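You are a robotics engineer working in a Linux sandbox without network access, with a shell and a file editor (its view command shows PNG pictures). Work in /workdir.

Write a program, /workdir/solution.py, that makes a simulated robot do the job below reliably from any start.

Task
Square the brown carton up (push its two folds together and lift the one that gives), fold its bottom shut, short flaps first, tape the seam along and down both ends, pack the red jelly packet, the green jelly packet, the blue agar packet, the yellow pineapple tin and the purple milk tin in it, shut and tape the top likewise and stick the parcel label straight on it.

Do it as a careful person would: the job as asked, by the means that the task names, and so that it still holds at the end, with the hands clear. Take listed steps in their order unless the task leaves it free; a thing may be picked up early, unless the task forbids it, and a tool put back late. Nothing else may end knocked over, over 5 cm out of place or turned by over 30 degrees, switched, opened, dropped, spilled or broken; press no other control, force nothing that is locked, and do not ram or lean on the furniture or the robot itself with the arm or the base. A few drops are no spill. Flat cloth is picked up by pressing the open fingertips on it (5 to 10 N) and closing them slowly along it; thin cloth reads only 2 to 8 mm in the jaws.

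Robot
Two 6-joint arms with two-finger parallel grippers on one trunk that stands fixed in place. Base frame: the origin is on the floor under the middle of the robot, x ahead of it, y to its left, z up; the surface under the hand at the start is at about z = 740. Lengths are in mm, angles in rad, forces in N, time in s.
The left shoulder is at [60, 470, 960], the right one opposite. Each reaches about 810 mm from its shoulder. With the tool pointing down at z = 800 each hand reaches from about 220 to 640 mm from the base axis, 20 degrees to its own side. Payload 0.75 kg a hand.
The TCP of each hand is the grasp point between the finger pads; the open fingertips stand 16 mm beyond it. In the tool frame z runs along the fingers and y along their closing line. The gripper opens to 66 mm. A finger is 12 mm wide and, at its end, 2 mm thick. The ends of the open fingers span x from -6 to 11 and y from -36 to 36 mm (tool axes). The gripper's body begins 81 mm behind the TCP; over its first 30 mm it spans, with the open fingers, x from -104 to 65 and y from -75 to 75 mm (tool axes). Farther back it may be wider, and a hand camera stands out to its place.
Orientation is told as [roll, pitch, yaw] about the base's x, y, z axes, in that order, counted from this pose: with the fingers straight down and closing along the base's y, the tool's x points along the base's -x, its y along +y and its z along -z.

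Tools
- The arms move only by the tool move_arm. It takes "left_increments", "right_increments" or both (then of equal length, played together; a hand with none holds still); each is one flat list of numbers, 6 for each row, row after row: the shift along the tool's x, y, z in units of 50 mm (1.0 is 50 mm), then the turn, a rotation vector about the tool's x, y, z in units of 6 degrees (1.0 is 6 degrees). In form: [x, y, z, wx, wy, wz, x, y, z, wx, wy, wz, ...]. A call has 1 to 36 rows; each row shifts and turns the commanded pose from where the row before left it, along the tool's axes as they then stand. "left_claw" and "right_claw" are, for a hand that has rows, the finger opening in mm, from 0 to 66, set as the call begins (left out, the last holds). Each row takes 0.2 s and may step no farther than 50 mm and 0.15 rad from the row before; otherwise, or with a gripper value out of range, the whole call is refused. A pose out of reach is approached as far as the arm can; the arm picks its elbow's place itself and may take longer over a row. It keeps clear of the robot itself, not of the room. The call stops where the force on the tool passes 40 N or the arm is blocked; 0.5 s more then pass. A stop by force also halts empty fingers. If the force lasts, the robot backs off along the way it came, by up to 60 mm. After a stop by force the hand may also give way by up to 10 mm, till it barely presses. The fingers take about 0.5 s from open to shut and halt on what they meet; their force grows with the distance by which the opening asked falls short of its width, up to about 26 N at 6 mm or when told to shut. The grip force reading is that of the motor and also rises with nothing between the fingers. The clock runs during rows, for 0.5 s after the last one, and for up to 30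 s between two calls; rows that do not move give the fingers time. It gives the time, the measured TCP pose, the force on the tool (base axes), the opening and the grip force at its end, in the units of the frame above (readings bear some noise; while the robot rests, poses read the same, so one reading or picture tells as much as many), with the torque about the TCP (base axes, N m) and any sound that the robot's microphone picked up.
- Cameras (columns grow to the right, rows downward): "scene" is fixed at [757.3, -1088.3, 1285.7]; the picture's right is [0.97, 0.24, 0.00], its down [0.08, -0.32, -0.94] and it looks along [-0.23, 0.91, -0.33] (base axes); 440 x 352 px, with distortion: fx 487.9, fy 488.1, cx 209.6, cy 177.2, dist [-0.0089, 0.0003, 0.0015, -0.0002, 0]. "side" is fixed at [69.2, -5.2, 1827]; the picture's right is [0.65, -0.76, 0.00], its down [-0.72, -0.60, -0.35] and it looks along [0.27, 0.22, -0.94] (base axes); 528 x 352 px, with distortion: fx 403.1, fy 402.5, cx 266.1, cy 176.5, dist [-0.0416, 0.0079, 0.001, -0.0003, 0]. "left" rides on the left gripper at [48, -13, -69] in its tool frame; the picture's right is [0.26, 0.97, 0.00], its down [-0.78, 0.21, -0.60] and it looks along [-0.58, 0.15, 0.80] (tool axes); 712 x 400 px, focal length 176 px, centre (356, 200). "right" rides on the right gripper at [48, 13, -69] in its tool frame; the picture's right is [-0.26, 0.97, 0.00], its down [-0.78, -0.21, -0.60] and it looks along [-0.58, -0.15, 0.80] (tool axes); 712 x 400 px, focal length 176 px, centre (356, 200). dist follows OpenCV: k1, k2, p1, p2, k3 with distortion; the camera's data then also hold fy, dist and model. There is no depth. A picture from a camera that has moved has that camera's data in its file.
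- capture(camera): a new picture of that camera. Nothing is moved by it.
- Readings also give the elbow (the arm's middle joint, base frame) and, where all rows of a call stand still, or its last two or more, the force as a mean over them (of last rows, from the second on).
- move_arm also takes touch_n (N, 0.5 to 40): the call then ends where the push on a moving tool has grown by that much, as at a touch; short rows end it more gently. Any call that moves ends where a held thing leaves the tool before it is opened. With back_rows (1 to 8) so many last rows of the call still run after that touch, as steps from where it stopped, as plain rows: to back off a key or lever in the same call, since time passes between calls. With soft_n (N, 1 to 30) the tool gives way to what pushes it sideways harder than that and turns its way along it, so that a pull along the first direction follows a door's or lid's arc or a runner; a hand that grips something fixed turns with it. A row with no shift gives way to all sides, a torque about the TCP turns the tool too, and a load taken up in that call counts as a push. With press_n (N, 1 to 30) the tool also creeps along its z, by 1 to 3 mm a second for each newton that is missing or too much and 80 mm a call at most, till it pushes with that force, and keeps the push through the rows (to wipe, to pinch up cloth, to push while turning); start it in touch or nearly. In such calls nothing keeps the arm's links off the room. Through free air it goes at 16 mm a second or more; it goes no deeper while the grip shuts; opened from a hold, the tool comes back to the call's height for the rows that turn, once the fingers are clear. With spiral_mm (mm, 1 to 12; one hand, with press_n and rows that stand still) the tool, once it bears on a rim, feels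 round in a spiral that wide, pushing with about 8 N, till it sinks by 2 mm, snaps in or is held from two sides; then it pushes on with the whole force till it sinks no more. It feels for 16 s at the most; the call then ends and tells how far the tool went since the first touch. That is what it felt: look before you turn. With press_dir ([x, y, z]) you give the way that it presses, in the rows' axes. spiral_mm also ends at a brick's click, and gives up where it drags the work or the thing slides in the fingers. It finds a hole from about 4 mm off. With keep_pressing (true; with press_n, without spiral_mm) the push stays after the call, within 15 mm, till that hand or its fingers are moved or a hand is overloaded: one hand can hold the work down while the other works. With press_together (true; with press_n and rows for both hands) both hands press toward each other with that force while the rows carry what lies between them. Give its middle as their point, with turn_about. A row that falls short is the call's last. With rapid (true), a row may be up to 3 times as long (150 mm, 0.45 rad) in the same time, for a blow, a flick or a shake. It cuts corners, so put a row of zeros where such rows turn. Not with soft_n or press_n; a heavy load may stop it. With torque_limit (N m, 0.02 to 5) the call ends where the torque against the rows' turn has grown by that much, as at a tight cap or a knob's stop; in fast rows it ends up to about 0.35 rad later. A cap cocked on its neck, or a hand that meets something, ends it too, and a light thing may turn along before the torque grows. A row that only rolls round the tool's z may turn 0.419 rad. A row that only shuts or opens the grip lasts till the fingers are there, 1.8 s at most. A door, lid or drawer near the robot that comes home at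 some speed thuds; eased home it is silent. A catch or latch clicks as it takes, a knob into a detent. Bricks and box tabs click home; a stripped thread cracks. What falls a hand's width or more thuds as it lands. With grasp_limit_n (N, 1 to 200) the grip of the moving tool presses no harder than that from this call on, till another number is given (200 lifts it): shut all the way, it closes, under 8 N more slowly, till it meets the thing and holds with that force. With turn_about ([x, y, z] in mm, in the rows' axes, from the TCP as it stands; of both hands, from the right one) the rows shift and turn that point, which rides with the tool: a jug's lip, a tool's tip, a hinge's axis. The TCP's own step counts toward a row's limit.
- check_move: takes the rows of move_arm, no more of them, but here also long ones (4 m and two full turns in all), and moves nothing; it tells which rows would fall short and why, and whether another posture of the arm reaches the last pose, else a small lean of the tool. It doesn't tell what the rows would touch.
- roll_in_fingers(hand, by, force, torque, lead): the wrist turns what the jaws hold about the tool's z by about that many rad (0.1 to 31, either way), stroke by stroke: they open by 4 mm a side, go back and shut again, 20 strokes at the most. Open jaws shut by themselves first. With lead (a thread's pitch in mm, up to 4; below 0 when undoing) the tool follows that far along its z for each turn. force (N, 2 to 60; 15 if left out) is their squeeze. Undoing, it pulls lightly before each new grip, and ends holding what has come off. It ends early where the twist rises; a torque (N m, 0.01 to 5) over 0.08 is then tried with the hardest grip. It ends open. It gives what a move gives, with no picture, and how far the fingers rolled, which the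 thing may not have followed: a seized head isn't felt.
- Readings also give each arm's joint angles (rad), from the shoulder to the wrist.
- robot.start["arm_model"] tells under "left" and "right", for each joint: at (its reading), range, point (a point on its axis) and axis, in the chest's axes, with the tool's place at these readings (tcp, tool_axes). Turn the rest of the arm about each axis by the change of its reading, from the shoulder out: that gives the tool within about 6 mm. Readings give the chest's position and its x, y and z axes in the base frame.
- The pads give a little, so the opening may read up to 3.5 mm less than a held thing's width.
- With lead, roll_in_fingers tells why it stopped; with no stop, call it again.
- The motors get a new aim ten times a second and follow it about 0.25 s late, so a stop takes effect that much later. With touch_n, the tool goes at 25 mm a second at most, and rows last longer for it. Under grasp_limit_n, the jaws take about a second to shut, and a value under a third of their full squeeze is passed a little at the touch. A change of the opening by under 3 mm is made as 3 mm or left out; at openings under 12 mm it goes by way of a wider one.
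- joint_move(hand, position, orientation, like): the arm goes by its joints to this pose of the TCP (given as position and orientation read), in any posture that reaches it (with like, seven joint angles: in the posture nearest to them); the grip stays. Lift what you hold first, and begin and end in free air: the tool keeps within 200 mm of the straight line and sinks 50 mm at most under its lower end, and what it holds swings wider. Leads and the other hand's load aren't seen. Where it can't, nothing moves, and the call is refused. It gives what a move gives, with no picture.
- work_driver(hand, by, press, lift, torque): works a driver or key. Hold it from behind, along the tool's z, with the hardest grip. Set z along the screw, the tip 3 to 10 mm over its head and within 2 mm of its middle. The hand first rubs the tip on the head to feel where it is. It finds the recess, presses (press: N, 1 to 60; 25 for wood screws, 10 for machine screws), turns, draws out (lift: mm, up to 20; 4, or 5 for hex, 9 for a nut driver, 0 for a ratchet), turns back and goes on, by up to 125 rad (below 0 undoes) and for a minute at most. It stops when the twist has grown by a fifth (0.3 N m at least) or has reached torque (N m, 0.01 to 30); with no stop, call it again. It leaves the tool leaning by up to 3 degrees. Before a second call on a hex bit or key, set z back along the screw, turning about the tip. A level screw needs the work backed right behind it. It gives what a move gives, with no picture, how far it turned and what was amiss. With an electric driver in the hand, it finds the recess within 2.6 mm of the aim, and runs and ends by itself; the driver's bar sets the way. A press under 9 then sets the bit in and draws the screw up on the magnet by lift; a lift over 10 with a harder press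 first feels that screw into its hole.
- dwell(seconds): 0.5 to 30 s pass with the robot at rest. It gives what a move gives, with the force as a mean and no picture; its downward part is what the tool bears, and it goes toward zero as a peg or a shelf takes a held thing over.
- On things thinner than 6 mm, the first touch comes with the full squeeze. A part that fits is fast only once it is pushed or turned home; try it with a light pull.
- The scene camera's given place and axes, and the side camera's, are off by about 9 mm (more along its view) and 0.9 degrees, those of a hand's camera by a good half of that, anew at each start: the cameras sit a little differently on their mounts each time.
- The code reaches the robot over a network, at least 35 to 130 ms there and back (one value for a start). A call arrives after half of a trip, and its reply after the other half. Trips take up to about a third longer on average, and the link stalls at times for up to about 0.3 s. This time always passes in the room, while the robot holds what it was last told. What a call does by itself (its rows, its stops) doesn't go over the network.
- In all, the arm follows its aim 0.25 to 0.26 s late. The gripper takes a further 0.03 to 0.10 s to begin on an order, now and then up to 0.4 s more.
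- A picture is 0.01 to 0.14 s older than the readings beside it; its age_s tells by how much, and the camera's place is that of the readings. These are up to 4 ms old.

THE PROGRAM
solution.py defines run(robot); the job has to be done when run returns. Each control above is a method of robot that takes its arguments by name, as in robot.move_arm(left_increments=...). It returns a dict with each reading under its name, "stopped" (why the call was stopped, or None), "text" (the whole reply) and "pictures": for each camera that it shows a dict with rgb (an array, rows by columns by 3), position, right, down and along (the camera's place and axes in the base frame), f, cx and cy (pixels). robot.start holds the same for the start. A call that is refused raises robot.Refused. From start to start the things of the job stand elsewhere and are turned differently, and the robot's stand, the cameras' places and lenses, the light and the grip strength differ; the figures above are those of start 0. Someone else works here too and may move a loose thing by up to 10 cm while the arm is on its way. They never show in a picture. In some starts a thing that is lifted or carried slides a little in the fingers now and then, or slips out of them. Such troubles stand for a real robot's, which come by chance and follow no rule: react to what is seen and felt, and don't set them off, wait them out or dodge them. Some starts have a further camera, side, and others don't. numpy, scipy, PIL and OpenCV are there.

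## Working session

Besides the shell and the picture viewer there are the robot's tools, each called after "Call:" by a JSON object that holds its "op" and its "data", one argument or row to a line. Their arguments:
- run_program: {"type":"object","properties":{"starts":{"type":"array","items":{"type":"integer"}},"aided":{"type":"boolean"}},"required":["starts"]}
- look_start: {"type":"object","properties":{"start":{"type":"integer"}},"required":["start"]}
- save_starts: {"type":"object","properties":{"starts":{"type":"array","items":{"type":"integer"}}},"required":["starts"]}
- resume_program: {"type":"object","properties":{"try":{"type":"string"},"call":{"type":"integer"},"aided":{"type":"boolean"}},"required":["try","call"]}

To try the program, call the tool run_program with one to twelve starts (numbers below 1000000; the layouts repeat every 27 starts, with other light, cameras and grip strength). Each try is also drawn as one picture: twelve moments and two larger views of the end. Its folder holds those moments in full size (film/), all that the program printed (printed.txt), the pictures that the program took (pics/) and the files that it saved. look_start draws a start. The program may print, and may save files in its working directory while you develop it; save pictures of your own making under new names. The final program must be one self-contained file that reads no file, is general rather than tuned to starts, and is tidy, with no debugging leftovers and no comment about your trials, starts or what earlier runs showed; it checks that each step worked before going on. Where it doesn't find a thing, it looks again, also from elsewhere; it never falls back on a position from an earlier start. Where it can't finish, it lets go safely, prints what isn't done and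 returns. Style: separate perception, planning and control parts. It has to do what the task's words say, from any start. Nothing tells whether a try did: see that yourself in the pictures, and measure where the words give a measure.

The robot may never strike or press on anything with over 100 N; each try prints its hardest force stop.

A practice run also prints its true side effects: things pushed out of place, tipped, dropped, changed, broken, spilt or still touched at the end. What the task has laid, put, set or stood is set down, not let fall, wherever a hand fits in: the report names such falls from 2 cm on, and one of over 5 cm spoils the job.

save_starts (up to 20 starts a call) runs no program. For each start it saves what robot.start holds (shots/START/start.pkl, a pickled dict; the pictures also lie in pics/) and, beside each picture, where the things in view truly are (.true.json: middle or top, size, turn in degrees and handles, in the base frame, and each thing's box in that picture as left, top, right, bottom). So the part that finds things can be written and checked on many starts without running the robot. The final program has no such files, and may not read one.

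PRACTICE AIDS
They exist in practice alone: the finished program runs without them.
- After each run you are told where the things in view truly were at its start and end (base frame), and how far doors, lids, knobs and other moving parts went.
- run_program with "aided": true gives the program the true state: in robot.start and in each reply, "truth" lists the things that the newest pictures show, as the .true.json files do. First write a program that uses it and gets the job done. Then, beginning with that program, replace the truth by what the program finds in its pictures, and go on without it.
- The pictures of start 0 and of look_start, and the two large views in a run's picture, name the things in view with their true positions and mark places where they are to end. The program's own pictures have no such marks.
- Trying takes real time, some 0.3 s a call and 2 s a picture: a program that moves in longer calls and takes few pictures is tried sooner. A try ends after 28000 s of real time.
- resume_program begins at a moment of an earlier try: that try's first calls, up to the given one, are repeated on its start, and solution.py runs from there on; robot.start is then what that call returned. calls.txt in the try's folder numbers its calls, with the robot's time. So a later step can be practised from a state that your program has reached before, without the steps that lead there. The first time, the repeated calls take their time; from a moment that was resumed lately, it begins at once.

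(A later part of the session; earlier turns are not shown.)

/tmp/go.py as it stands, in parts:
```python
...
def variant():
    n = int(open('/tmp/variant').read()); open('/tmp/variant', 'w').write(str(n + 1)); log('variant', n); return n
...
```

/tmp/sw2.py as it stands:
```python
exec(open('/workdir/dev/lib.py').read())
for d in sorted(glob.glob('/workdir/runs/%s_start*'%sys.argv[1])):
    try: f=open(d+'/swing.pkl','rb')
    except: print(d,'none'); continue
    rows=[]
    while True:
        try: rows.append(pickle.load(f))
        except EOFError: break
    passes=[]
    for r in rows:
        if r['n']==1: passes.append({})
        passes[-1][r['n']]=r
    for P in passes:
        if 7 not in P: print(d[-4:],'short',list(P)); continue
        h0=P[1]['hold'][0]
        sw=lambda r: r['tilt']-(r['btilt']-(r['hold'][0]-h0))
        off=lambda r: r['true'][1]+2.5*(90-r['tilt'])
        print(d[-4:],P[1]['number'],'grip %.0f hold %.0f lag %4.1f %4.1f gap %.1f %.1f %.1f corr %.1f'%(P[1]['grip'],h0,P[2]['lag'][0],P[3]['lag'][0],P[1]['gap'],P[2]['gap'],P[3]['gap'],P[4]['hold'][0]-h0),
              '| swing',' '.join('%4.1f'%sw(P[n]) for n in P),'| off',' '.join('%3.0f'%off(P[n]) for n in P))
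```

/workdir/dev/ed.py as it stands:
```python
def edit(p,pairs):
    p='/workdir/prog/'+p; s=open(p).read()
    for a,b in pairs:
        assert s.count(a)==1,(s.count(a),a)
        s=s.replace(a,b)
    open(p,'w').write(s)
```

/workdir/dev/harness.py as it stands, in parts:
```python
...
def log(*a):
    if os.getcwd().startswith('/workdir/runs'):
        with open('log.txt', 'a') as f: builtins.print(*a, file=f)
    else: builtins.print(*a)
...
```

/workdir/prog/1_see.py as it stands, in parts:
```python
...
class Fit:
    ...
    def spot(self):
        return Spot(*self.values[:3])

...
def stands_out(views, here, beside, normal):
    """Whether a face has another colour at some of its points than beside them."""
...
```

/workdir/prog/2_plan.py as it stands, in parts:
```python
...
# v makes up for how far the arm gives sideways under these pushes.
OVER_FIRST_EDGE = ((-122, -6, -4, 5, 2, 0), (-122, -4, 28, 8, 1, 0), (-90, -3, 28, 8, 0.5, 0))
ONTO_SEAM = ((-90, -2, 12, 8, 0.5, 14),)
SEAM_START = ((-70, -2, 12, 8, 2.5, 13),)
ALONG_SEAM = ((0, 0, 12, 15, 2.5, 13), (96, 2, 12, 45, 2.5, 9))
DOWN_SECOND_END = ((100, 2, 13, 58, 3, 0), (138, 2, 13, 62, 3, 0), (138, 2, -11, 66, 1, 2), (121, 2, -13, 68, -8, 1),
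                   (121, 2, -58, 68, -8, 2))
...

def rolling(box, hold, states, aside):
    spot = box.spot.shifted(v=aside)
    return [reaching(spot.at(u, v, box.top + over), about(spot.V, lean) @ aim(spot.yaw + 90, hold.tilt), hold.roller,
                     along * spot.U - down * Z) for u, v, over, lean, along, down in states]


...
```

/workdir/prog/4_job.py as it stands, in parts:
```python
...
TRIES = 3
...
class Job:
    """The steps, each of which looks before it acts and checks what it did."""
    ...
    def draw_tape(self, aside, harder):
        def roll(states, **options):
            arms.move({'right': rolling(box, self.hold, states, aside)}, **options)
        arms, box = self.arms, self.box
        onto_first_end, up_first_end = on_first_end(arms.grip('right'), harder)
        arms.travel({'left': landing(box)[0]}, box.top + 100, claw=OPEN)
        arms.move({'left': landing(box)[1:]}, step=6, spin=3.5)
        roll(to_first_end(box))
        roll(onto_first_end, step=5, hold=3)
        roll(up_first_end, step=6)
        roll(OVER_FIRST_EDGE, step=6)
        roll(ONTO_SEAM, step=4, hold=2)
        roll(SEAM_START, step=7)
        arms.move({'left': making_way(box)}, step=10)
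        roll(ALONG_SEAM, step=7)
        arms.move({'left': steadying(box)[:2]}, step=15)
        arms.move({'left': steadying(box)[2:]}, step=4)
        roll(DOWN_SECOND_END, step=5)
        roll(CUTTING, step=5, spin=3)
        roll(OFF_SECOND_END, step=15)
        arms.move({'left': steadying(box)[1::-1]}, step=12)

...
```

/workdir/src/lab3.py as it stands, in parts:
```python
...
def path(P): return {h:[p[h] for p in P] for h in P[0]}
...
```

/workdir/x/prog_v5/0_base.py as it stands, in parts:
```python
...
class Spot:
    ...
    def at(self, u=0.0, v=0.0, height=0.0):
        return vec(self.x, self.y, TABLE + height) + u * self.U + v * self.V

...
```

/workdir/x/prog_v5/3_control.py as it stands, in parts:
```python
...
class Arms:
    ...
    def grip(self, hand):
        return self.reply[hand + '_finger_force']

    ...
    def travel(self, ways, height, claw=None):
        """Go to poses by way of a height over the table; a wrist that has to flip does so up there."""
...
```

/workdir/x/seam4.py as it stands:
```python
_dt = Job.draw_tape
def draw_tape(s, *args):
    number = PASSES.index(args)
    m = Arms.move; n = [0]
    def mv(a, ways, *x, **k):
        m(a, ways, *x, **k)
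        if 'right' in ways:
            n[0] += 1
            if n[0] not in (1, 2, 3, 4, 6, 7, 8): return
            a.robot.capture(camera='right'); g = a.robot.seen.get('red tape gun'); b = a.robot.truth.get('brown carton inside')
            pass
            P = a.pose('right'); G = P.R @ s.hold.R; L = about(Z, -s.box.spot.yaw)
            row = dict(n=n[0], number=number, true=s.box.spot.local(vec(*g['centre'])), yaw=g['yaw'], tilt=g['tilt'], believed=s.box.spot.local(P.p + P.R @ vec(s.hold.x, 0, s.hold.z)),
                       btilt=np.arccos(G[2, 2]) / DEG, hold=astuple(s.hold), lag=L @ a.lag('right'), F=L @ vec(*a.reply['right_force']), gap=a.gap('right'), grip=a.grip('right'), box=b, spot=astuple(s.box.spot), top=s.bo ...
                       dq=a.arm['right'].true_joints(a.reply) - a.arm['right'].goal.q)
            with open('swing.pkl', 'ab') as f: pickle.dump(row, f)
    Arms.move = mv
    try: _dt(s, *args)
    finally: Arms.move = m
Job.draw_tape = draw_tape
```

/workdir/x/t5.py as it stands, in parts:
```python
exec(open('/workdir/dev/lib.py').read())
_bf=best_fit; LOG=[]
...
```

```bash
cd /workdir; python3 /tmp/sw2.py 165; grep -E "LETGO|TROUBLE|CHECK|STOP" runs/165_*/log.txt | cut -c10-170
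```

```text
1026 0 grip 20 hold 53 lag 18.4 17.9 gap 21.8 24.1 24.4 corr 0.0 | swing -0.7  0.3  1.0  0.8  0.7  6.4  1.5 | off   1   1  -1  -2  -1 -12  -3
1026 0 grip 20 hold 54 lag 17.2 21.0 gap 21.8 24.4 24.9 corr 0.0 | swing -0.7  2.0  4.0  3.0  3.1  6.5  1.3 | off  -1  -8 -11 -10  -8 -14  -4
1026 1 grip 21 hold 54 lag 21.9 22.9 gap 21.8 23.8 24.1 corr 0.0 | swing -0.8 -0.2  1.1 -0.1  0.6  4.7 -0.5 | off -10  -6  -8  -8  -9 -16  -6
1026 2 grip 21 hold 54 lag 20.5 21.5 gap 21.8 23.2 23.5 corr 0.0 | swing -1.0  0.1 -0.2 -0.8  0.2  3.4 -0.4 | off   6   9   9  11   8   5  13
1035 0 grip 32 hold 54 lag 18.5 20.0 gap 21.8 23.9 23.9 corr 0.0 | swing -0.9  0.2  0.8  0.0 -0.2  0.2  0.7 | off  -1  -2  -3   0  -1   5   2
1035 0 grip 32 hold 52 lag 14.0 15.6 gap 21.8 23.6 23.8 corr 0.0 | swing -0.8  1.1  1.5  1.1  1.3  0.1  1.5 | off  -1  -5  -9  -3  -5   1  -3
1038 0 grip 23 hold 53 lag 19.6 18.7 gap 21.8 24.2 24.2 corr 0.0 | swing -0.7  0.2  0.9  0.8  0.7  5.1  1.3 | off   8   7   5   3   3 -13  -8
1038 0 grip 22 hold 54 lag 16.6 20.7 gap 21.8 24.2 25.0 corr 0.0 | swing -0.8  2.1  3.7  2.6  3.6  5.4  2.4 | off   6  -1  -6  -5  -7 -15 -10
1038 1 grip 23 hold 54 lag 21.5 23.8 gap 21.8 24.6 24.6 corr 0.0 | swing -0.6  2.1  3.7  2.5  2.5 10.3 -0.1 | off  -0  -7 -12 -10  -9 -36 -18
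1038 2 grip 22 hold 54 lag 16.6 18.2 gap 21.8 23.8 23.8 corr 0.0 | swing -0.8 -1.0  0.3  0.4  0.3  1.7  0.8 | off  17  17  15  15  12   8   7
1042 0 grip 30 hold 53 lag 18.3 18.8 gap 21.6 23.8 24.0 corr 0.0 | swing  0.2  1.0  1.6  0.0  0.7  0.9  1.5 | off  -5  -5  -7  -2  -3   0  -0
1042 0 grip 29 hold 53 lag 13.7 16.6 gap 21.6 23.8 24.2 corr 0.0 | swing  0.2  1.7  3.5  2.8  4.2  1.2  2.4 | off  -3  -7 -12  -9 -15  -0  -4
1043 0 grip 27 hold 53 lag 18.7 17.9 gap 21.8 24.0 24.2 corr 0.0 | swing  0.2  0.8  1.7  0.0  0.8  1.3  1.2 | off   5   7   4   7   4   4   4
1043 0 grip 27 hold 51 lag 15.2 16.5 gap 21.8 24.0 24.2 corr 0.0 | swing -0.5  1.3  2.3 -1.5  0.6  6.9  1.2 | off   6   3  -0  13   7 -11  -2
1044 0 grip 27 hold 52 lag 16.5 15.3 gap 21.7 24.2 24.2 corr 0.0 | swing -0.7 -0.0  0.6 -0.3 -0.3  3.0  1.3 | off   0  -0  -3  -1  -1 -11  -7
1044 0 grip 27 hold 53 lag 10.7 13.4 gap 21.7 23.9 24.2 corr 0.0 | swing -0.6  0.9  2.4  2.7  3.3  1.4  2.0 | off   3  -2  -8  -9 -11  -5 -10
1049 0 grip 32 hold 52 lag 17.5 18.0 gap 21.7 23.7 23.7 corr 0.0 | swing -1.5 -0.8 -0.3 -2.0 -1.3  0.2  0.7 | off   9   7   5  10   8   3  -0
1049 0 grip 32 hold 54 lag 13.4 16.0 gap 21.7 23.7 23.9 corr 0.0 | swing -0.7 -0.0  1.7  1.1  1.9  0.1  0.6 | off   4   2  -4  -1  -3   1  -4
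1051 0 grip 32 hold 52 lag 15.5 17.4 gap 21.6 23.5 23.7 corr 0.0 | swing  0.3  0.1  0.8  0.6  1.2  0.1  0.5 | off   2   3   3   3  -1   4   0
1051 0 grip 32 hold 53 lag 14.5 15.0 gap 21.6 23.7 23.9 corr 0.0 | swing  0.5  1.3  2.0  2.4  3.7  0.6  1.9 | off   4  -3  -5  -6  -9  -1  -4
start1026/log.txt:   CHECK seam_is_taped False
start1026/log.txt:   CHECK seam_is_taped False
start1026/log.txt:   CHECK seam_is_taped False
start1026/log.txt:   CHECK seam_is_taped False
start1035/log.txt:#213 fill l [464 93 972] e[35 136 133] F[4 -3 1] g33/0 thud STOP stopped in row 9 (left hand): the held thing left the tool; the commanded pose
start1035/log.txt:   LETGO Stopped('stopped in row 9 (left hand): the held thing left the tool; the commanded pose is now the m
start1035/log.txt:   CHECK shows_in_box False
start1038/log.txt:   CHECK seam_is_taped False
start1038/log.txt:   CHECK seam_is_taped False
start1038/log.txt:   CHECK seam_is_taped False
start1038/log.txt:   CHECK seam_is_taped False
start1043/log.txt:#199 fill l [247 461 856] e[0 1 11] F[-1 -1 4] g66/0  STOP left hand out of reach, approached as far as the arm can
start1049/log.txt:   LETGO Mishap('the fingers do not hold the blue agar packet')
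start1049/log.txt:   CHECK shows_in_box False
start1049/log.txt:#272 fill l [400 326 963] e[22 231 121] F[0 0 0] g31/0 thud STOP stopped in row 7 (left hand): the held thing left the tool; the commanded pose
start1049/log.txt:   LETGO Stopped('stopped in row 7 (left hand): the held thing left the tool; the commanded pose is now the m
start1049/log.txt:   CHECK shows_in_box False
```

```bash
cd /workdir && python3 - <<'Q'
import sys; sys.path.insert(0,'/workdir/dev')
from ed import edit
edit('2_plan.py',[
("""OVER_FIRST_EDGE = ((-122, -6, -4, 5, 2, 0), (-122, -4, 28, 8, 1, 0), (-90, -3, 28, 8, 0.5, 0))
ONTO_SEAM = ((-90, -2, 12, 8, 0.5, 14),)
SEAM_START = ((-70, -2, 12, 8, 2.5, 13),)
ALONG_SEAM = ((0, 0, 12, 15, 2.5, 13), (96, 2, 12, 45, 2.5, 9))
""","""OVER_FIRST_EDGE = ((-122, -6, -4, 5, 2, 0), (-122, -3, 28, 8, 1, 0), (-90, 0, 28, 8, 0.5, 0))
ALONG_SEAM = ((-90, 0, 12, 8, 0.5, 14), (-70, 0, 12, 8, 2.5, 13), (0, 1, 12, 15, 2.5, 13), (96, 2, 12, 45, 2.5, 9))
"""),
("""def rolling(box, hold, states, aside):""","""def on_seam(grip, harder):
    \"\"\"Onto the seam, a little way along it and on to its end. Weak fingers let the gun swing, so they push less.\"\"\"
    share, swing = np.interp(grip, (22, 30), (0.72, 1)) + harder / 10, np.interp(grip, (22, 30), (4, 0))
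    states = [(u, v + swing, *rest, share * down) for u, v, *rest, down in ALONG_SEAM]
    return states[:1], states[1:2], states[2:]


def rolling(box, hold, states, aside):""")])
edit('4_job.py',[
("""harder)
        arms.travel({'left': landing""","""harder)
        onto_seam, seam_start, along_seam = on_seam(arms.grip('right'), harder)
        arms.travel({'left': landing"""),
("roll(ONTO_SEAM,","roll(onto_seam,"),("roll(SEAM_START,","roll(seam_start,"),("roll(ALONG_SEAM,","roll(along_seam,")])
Q
awk 'length>120' prog/*.py; cat x/seam4.py > x/seam5.py; cat >> x/seam5.py <<'Q'
_n = variant()
_rep = Job.repeat
Job.repeat = lambda s, failure, act, done, tries=TRIES: _rep(s, failure, act, done, 1 if 'tape does' in failure else tries)
_os = on_seam
on_seam = lambda grip, harder: _os(grip, harder + [0, 0, -2, -2][_n % 4])
def seam_is_taped(views, spot, top):
    def patch(u, vs): return [spot.at(u + du, v, top) for du in range(-4, 5, 2) for v in vs]
    for side in (-1, 1):
        log('   SEAM', _n, ''.join('#' if stands_out(views, patch(u, (side * 6, side * 10)), patch(u, (side * 46, side * 54)), Z) else '.' for u in range(-90, 91, 10)))
    return True
Q
WATCH="gun" V=0 dev/go.sh "fold_top tape2" "" x/seam5.py
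```

```text
2740 solution.py
```

Call:
{"op": "resume_program", "data": {
  "try": "165_start1026",
  "call": 286,
  "aided": true
}}

```text
start 1026: the program ran to its end; ended at 767 s after 50 calls; force stops 0; side effects: none; picture: runs/166_start1026/film.png
truly, at the start (base frame, mm): red jelly packet middle [320.0, 434.0, 755.0], turned -92.0 degrees; brown carton inside top [425.0, 193.0, 818.0], turned -98.0 degrees; green jelly packet middle [415.0, 393.0, 755.0], turned -104.0 degrees; blue agar packet middle [442.0, 517.0, 752.0], turned -71.0 degrees; yellow pineapple tin middle [337.0, 554.0, 758.0], turned -89.0 degrees; purple milk tin middle [399.0, -297.0, 757.0], turned -102.0 degrees; parcel label middle [558.0, 443.0, 815.0], turned -109.0 degrees; brown carton back bottom flap middle [360.0, 51.0, 751.0], turned to 0.0 degrees (shut 90.0, open 0.0); brown carton right bottom flap middle [360.0, 21.0, 744.0], turned to -0.0 degrees (shut 90.0, open 0.0); brown carton back wall middle [443.0, 39.0, 751.0], turned to 178.0 degrees (shut 90.0, open 0.0); brown carton right wall middle [439.0, 9.0, 744.0], turned to 2.0 degrees (shut 90.0, open 0.0); brown carton left bottom flap middle [389.0, 229.0, 748.0], turned to 0.0 degrees (shut 90.0, open 0.0); brown carton front bottom flap middle [381.0, 200.0, 742.0], turned to 0.0 degrees (shut 90.0, open 0.0); brown carton right top flap middle [518.0, -2.0, 744.0], turned to -0.0 degrees (shut 90.0, open 0.0); brown carton back top flap middle [526.0, 28.0, 751.0], turned to 0.0 degrees (shut 90.0, open 0.0); red tape gun middle [460.0, -165.0, 769.0], turned 10.0 degrees
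truly, at the end (base frame, mm): brown carton middle [457.0, 76.0, 787.0], turned -49.0 degrees; red jelly packet middle [467.0, 3.0, 762.0], turned -49.0 degrees; brown carton inside top [399.0, 26.0, 748.0], turned -49.0 degrees; green jelly packet middle [411.0, -48.0, 762.0], turned -54.0 degrees; blue agar packet middle [337.0, 50.0, 759.0], turned -48.0 degrees; yellow pineapple tin middle [385.0, 99.0, 765.0], turned -60.0 degrees; purple milk tin middle [414.0, 44.0, 761.0], turned -103.0 degrees; parcel label middle [558.0, 443.0, 815.0], turned -109.0 degrees; brown carton right top flap middle [445.0, -29.0, 829.0], turned to 90.0 degrees (shut 90.0, open 0.0); brown carton left top flap middle [357.0, 77.0, 829.0], turned to 90.0 degrees (shut 90.0, open 0.0); brown carton left wall middle [331.0, 104.0, 787.0], turned to 87.4 degrees (shut 90.0, open 0.0); brown carton right wall middle [471.0, -57.0, 787.0], turned to 87.4 degrees (shut 90.0, open 0.0); brown carton back top flap middle [374.0, -4.0, 833.0], turned to 90.3 degrees (shut 90.0, open 0.0); brown carton front top flap middle [428.0, 51.0, 833.0], turned to 90.3 degrees (shut 90.0, open 0.0); brown carton back wall middle [345.0, -29.0, 787.0], turned to 92.6 degrees (shut 90.0, open 0.0); brown carton left bottom flap middle [357.0, 77.0, 745.0], turned to 89.8 degrees (shut 90.0, open 0.0)
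truly, parts that move: brown carton back bottom flap turns from 90 (shut) to 0 (open) degrees: 0 at the start, 0 to 90.5 on the way, 90.1 at the end; brown carton right bottom flap turns from 90 (shut) to 0 (open) degrees: -0 at the start, -1.1 to 172 on the way, 89.8 at the end; brown carton back wall turns from 90 (shut) to 0 (open) degrees: 178 at the start, 45 to 178 on the way, 92.6 at the end; brown carton right wall turns from 90 (shut) to 0 (open) degrees: 2 at the start, 2 to 135 on the way, 87.4 at the end; brown carton left bottom flap turns from 90 (shut) to 0 (open) degrees: 0 at the start, -1 to 172 on the way, 89.8 at the end; brown carton front bottom flap turns from 90 (shut) to 0 (open) degrees: 0 at the start, 0 to 90.5 on the way, 90 at the end; brown carton right top flap turns from 90 (shut) to 0 (open) degrees: -0 at the start, -78.7 to 116.6 on the way, 90 at the end; brown carton back top flap turns from 90 (shut) to 0 (open) degrees: 0 at the start, -81.3 to 90.3 on the way, 90.3 at the end
tape2 336;
```

Call:
{"op": "resume_program", "data": {
  "try": "165_start1038",
  "call": 284,
  "aided": true
}}

```text
start 1038: the program ran to its end; ended at 746 s after 50 calls; force stops 0; side effects: none; picture: runs/167_start1038/film.png
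truly, at the start (base frame, mm): brown carton middle [483.0, 33.0, 742.0], turned -91.0 degrees; red jelly packet middle [393.0, 280.0, 755.0], turned -98.0 degrees; brown carton inside top [443.0, 34.0, 818.0], turned -91.0 degrees; green jelly packet middle [465.0, 260.0, 755.0], turned -90.0 degrees; blue agar packet middle [460.0, 370.0, 752.0], turned -89.0 degrees; yellow pineapple tin middle [370.0, 399.0, 758.0], turned -107.0 degrees; purple milk tin middle [435.0, -427.0, 757.0], turned -86.0 degrees; parcel label middle [596.0, 315.0, 815.0], turned -115.0 degrees; label feeder middle [620.0, 304.0, 777.0], turned -115.0 degrees; brown carton front bottom flap middle [399.0, 34.0, 742.0], turned to 0.0 degrees (shut 90.0, open 0.0); brown carton back bottom flap middle [397.0, -116.0, 751.0], turned to 0.0 degrees (shut 90.0, open 0.0); brown carton left bottom flap middle [403.0, 64.0, 748.0], turned to 0.0 degrees (shut 90.0, open 0.0); brown carton right bottom flap middle [401.0, -146.0, 744.0], turned to -0.0 degrees (shut 90.0, open 0.0); brown carton left wall middle [483.0, 63.0, 748.0], turned to 2.0 degrees (shut 90.0, open 0.0); brown carton back wall middle [481.0, -117.0, 751.0], turned to 178.0 degrees (shut 90.0, open 0.0); brown carton right wall middle [481.0, -147.0, 744.0], turned to 2.0 degrees (shut 90.0, open 0.0)
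truly, at the end (base frame, mm): brown carton middle [468.0, 61.0, 787.0], turned -50.0 degrees; red jelly packet middle [475.0, -10.0, 762.0], turned -50.0 degrees; brown carton inside top [409.0, 12.0, 748.0], turned -50.0 degrees; green jelly packet middle [420.0, -65.0, 762.0], turned -51.0 degrees; blue agar packet middle [346.0, 35.0, 759.0], turned -50.0 degrees; yellow pineapple tin middle [395.0, 86.0, 765.0], turned -80.0 degrees; purple milk tin middle [424.0, 29.0, 761.0], turned -80.0 degrees; parcel label middle [596.0, 315.0, 815.0], turned -115.0 degrees; brown carton left top flap middle [368.0, 64.0, 829.0], turned to 90.0 degrees (shut 90.0, open 0.0); brown carton right top flap middle [454.0, -44.0, 829.0], turned to 90.0 degrees (shut 90.0, open 0.0); brown carton left wall middle [343.0, 92.0, 787.0], turned to 87.4 degrees (shut 90.0, open 0.0); brown carton right wall middle [479.0, -73.0, 787.0], turned to 87.4 degrees (shut 90.0, open 0.0); brown carton back top flap middle [383.0, -17.0, 833.0], turned to 90.3 degrees (shut 90.0, open 0.0); brown carton front top flap middle [439.0, 37.0, 833.0], turned to 90.3 degrees (shut 90.0, open 0.0); brown carton back wall middle [354.0, -42.0, 787.0], turned to 92.6 degrees (shut 90.0, open 0.0); brown carton left bottom flap middle [368.0, 64.0, 745.0], turned to 89.8 degrees (shut 90.0, open 0.0)
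truly, parts that move: brown carton front bottom flap turns from 90 (shut) to 0 (open) degrees: 0 at the start, 0 to 90.5 on the way, 90 at the end; brown carton back bottom flap turns from 90 (shut) to 0 (open) degrees: 0 at the start, 0 to 90.6 on the way, 90.1 at the end; brown carton left bottom flap turns from 90 (shut) to 0 (open) degrees: 0 at the start, -0.2 to 172 on the way, 89.8 at the end; brown carton right bottom flap turns from 90 (shut) to 0 (open) degrees: -0 at the start, -0.4 to 172 on the way, 89.7 at the end; brown carton left wall turns from 90 (shut) to 0 (open) degrees: 2 at the start, 2 to 135 on the way, 87.4 at the end; brown carton back wall turns from 90 (shut) to 0 (open) degrees: 178 at the start, 45 to 178 on the way, 92.6 at the end; brown carton right wall turns from 90 (shut) to 0 (open) degrees: 2 at the start, 2 to 135 on the way, 87.4 at the end; brown carton back top flap turns from 90 (shut) to 0 (open) degrees: 0 at the start, -79.4 to 90.3 on the way, 90.3 at the end
tape2 334;
```

Call:
{"op": "resume_program", "data": {
  "try": "165_start1026",
  "call": 286,
  "aided": true
}}

```text
start 1026: the program ran to its end; ended at 769 s after 54 calls; force stops 0; side effects: none; picture: runs/168_start1026/film.png
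truly, at the start (base frame, mm): red jelly packet middle [320.0, 434.0, 755.0], turned -92.0 degrees; brown carton inside top [425.0, 193.0, 818.0], turned -98.0 degrees; green jelly packet middle [415.0, 393.0, 755.0], turned -104.0 degrees; blue agar packet middle [442.0, 517.0, 752.0], turned -71.0 degrees; yellow pineapple tin middle [337.0, 554.0, 758.0], turned -89.0 degrees; purple milk tin middle [399.0, -297.0, 757.0], turned -102.0 degrees; parcel label middle [558.0, 443.0, 815.0], turned -109.0 degrees; brown carton back bottom flap middle [360.0, 51.0, 751.0], turned to 0.0 degrees (shut 90.0, open 0.0); brown carton right bottom flap middle [360.0, 21.0, 744.0], turned to -0.0 degrees (shut 90.0, open 0.0); brown carton back wall middle [443.0, 39.0, 751.0], turned to 178.0 degrees (shut 90.0, open 0.0); brown carton right wall middle [439.0, 9.0, 744.0], turned to 2.0 degrees (shut 90.0, open 0.0); brown carton left bottom flap middle [389.0, 229.0, 748.0], turned to 0.0 degrees (shut 90.0, open 0.0); brown carton front bottom flap middle [381.0, 200.0, 742.0], turned to 0.0 degrees (shut 90.0, open 0.0); brown carton right top flap middle [518.0, -2.0, 744.0], turned to -0.0 degrees (shut 90.0, open 0.0); brown carton back top flap middle [526.0, 28.0, 751.0], turned to 0.0 degrees (shut 90.0, open 0.0); red tape gun middle [460.0, -165.0, 769.0], turned 10.0 degrees
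truly, at the end (base frame, mm): brown carton middle [457.0, 76.0, 787.0], turned -49.0 degrees; brown carton inside top [399.0, 26.0, 748.0], turned -49.0 degrees; parcel label middle [558.0, 443.0, 815.0], turned -109.0 degrees; brown carton right top flap middle [445.0, -29.0, 829.0], turned to 90.0 degrees (shut 90.0, open 0.0); brown carton left top flap middle [358.0, 77.0, 829.0], turned to 90.0 degrees (shut 90.0, open 0.0); brown carton back top flap middle [374.0, -4.0, 833.0], turned to 90.3 degrees (shut 90.0, open 0.0); brown carton left wall middle [331.0, 104.0, 787.0], turned to 87.4 degrees (shut 90.0, open 0.0); brown carton right wall middle [471.0, -57.0, 787.0], turned to 87.4 degrees (shut 90.0, open 0.0); brown carton front top flap middle [428.0, 51.0, 833.0], turned to 90.3 degrees (shut 90.0, open 0.0); brown carton back wall middle [345.0, -29.0, 787.0], turned to 92.6 degrees (shut 90.0, open 0.0); brown carton right bottom flap middle [445.0, -29.0, 745.0], turned to 89.8 degrees (shut 90.0, open 0.0); brown carton back bottom flap middle [374.0, -4.0, 742.0], turned to 90.1 degrees (shut 90.0, open 0.0); red tape gun middle [486.0, -417.0, 767.0], turned -179.0 degrees
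truly, parts that move: brown carton back bottom flap turns from 90 (shut) to 0 (open) degrees: 0 at the start, 0 to 90.1 on the way, 90.1 at the end; brown carton right bottom flap turns from 90 (shut) to 0 (open) degrees: -0 at the start, -0 to 89.8 on the way, 89.8 at the end; brown carton back wall turns from 90 (shut) to 0 (open) degrees: 178 at the start, 92.6 to 178 on the way, 92.6 at the end; brown carton right wall turns from 90 (shut) to 0 (open) degrees: 2 at the start, 2 to 87.4 on the way, 87.4 at the end; brown carton left bottom flap turns from 90 (shut) to 0 (open) degrees: 0 at the start, 0 to 0 on the way, 0 at the end; brown carton front bottom flap turns from 90 (shut) to 0 (open) degrees: 0 at the start, 0 to 0 on the way, 0 at the end; brown carton right top flap turns from 90 (shut) to 0 (open) degrees: -0 at the start, -0 to 90 on the way, 90 at the end; brown carton back top flap turns from 90 (shut) to 0 (open) degrees: 0 at the start, 0 to 90.3 on the way, 90.3 at the end
TROUBLE tape2 Trouble('the tape does not hold')
```

Call:
{"op": "resume_program", "data": {
  "try": "165_start1038",
  "call": 284,
  "aided": true
}}

```text
start 1038: the program ran to its end; ended at 748 s after 54 calls; force stops 0; side effects: none; picture: runs/169_start1038/film.png
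truly, at the start (base frame, mm): brown carton middle [483.0, 33.0, 742.0], turned -91.0 degrees; red jelly packet middle [393.0, 280.0, 755.0], turned -98.0 degrees; brown carton inside top [443.0, 34.0, 818.0], turned -91.0 degrees; green jelly packet middle [465.0, 260.0, 755.0], turned -90.0 degrees; blue agar packet middle [460.0, 370.0, 752.0], turned -89.0 degrees; yellow pineapple tin middle [370.0, 399.0, 758.0], turned -107.0 degrees; purple milk tin middle [435.0, -427.0, 757.0], turned -86.0 degrees; parcel label middle [596.0, 315.0, 815.0], turned -115.0 degrees; label feeder middle [620.0, 304.0, 777.0], turned -115.0 degrees; brown carton front bottom flap middle [399.0, 34.0, 742.0], turned to 0.0 degrees (shut 90.0, open 0.0); brown carton back bottom flap middle [397.0, -116.0, 751.0], turned to 0.0 degrees (shut 90.0, open 0.0); brown carton left bottom flap middle [403.0, 64.0, 748.0], turned to 0.0 degrees (shut 90.0, open 0.0); brown carton right bottom flap middle [401.0, -146.0, 744.0], turned to -0.0 degrees (shut 90.0, open 0.0); brown carton left wall middle [483.0, 63.0, 748.0], turned to 2.0 degrees (shut 90.0, open 0.0); brown carton back wall middle [481.0, -117.0, 751.0], turned to 178.0 degrees (shut 90.0, open 0.0); brown carton right wall middle [481.0, -147.0, 744.0], turned to 2.0 degrees (shut 90.0, open 0.0)
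truly, at the end (base frame, mm): brown carton middle [469.0, 60.0, 787.0], turned -50.0 degrees; purple milk tin middle [425.0, 28.0, 761.0], turned -80.0 degrees; parcel label middle [596.0, 315.0, 815.0], turned -115.0 degrees; brown carton right top flap middle [455.0, -46.0, 829.0], turned to 90.0 degrees (shut 90.0, open 0.0); brown carton left top flap middle [369.0, 62.0, 829.0], turned to 90.0 degrees (shut 90.0, open 0.0); brown carton back top flap middle [384.0, -19.0, 833.0], turned to 90.3 degrees (shut 90.0, open 0.0); brown carton left wall middle [344.0, 91.0, 787.0], turned to 87.4 degrees (shut 90.0, open 0.0); brown carton right wall middle [480.0, -74.0, 787.0], turned to 87.4 degrees (shut 90.0, open 0.0); brown carton front top flap middle [440.0, 35.0, 833.0], turned to 90.3 degrees (shut 90.0, open 0.0); brown carton back wall middle [355.0, -43.0, 787.0], turned to 92.6 degrees (shut 90.0, open 0.0); brown carton left bottom flap middle [369.0, 62.0, 745.0], turned to 89.7 degrees (shut 90.0, open 0.0); brown carton back bottom flap middle [384.0, -19.0, 742.0], turned to 90.1 degrees (shut 90.0, open 0.0); label feeder middle [620.0, 304.0, 777.0], turned -115.0 degrees; carton leaflet middle [834.0, -38.0, 873.0], turned -84.0 degrees
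truly, parts that move: brown carton front bottom flap turns from 90 (shut) to 0 (open) degrees: 0 at the start, 0 to 0 on the way, 0 at the end; brown carton back bottom flap turns from 90 (shut) to 0 (open) degrees: 0 at the start, 0 to 90.1 on the way, 90.1 at the end; brown carton left bottom flap turns from 90 (shut) to 0 (open) degrees: 0 at the start, 0 to 89.8 on the way, 89.7 at the end; brown carton right bottom flap turns from 90 (shut) to 0 (open) degrees: -0 at the start, -0 to -0 on the way, -0 at the end; brown carton left wall turns from 90 (shut) to 0 (open) degrees: 2 at the start, 2 to 87.5 on the way, 87.4 at the end; brown carton back wall turns from 90 (shut) to 0 (open) degrees: 178 at the start, 92.5 to 178 on the way, 92.6 at the end; brown carton right wall turns from 90 (shut) to 0 (open) degrees: 2 at the start, 2 to 87.5 on the way, 87.4 at the end; brown carton back top flap turns from 90 (shut) to 0 (open) degrees: 51.7 at the start, 51.7 to 90.3 on the way, 90.3 at the end
TROUBLE tape2 Trouble('the tape does not hold')
```

```bash
cd /workdir; python3 /tmp/sw2.py '16[6-9]'; grep -E "LETGO|TROUBLE|CHECK|STOP|SEAM" runs/16[6-9]_*/log.txt | cut -c6-170
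```

```text
1026 0 grip 20 hold 55 lag 18.0 20.8 gap 21.8 24.4 24.9 corr 0.0 | swing -0.8  2.0  3.9  2.9  3.8  1.8  1.5 | off  -1  -8 -11  -8  -5   3  -1
1038 0 grip 23 hold 54 lag 16.9 20.7 gap 21.8 24.6 25.0 corr 0.0 | swing -1.1  2.0  3.9  2.7  3.8  1.5  1.4 | off   6  -2  -6  -3  -1   0  -6
1026 0 grip 21 hold 54 lag 17.1 19.7 gap 21.8 24.4 24.9 corr 0.0 | swing -0.7  2.1  3.9  2.8  4.2  0.9  1.4 | off  -1  -8 -11  -9  -4   7  -1
1038 0 grip 23 hold 53 lag 16.9 20.5 gap 21.8 24.2 25.0 corr 0.0 | swing -0.8  2.0  3.7  2.7  3.8  0.8  1.5 | off   6  -2  -6  -3  -0   3  -7
166_start1026/log.txt:   SEAM 0 ###################
166_start1026/log.txt:   SEAM 0 ###################
167_start1038/log.txt:   SEAM 1 ###################
167_start1038/log.txt:   SEAM 1 ###################
168_start1026/log.txt:   SEAM 2 .##################
168_start1026/log.txt:   SEAM 2 ###################
168_start1026/log.txt:   CHECK ends_are_taped False
168_start1026/log.txt:   SEAM 2 .##################
168_start1026/log.txt:   SEAM 2 ###################
168_start1026/log.txt:   CHECK ends_are_taped False
168_start1026/log.txt:TROUBLE tape2 Trouble('the tape does not hold')
169_start1038/log.txt:   SEAM 3 .##################
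169_start1038/log.txt:   SEAM 3 ###################
169_start1038/log.txt:   CHECK ends_are_taped False
169_start1038/log.txt:   SEAM 3 ###################
169_start1038/log.txt:   SEAM 3 ###################
169_start1038/log.txt:   CHECK ends_are_taped False
169_start1038/log.txt:TROUBLE tape2 Trouble('the tape does not hold')
```

```bash
cd /workdir && cat dev/build.sh && wc -l prog/*.py && grep -n "on_seam" -n prog/*.py && ls runs | tail -5
```

```text
#!/bin/bash
cd /workdir; cat prog/[0-9]_*.py "$@" > solution.py; python3 -m py_compile solution.py && wc -l solution.py
   179 prog/0_base.py
   786 prog/1_see.py
   731 prog/2_plan.py
   167 prog/3_control.py
   733 prog/4_job.py
  2596 total
prog/2_plan.py:509:def on_seam(grip, harder):
prog/4_job.py:483:        onto_seam, seam_start, along_seam = on_seam(arms.grip('right'), harder)
165_start1051
166_start1026
167_start1038
168_start1026
169_start1038
```

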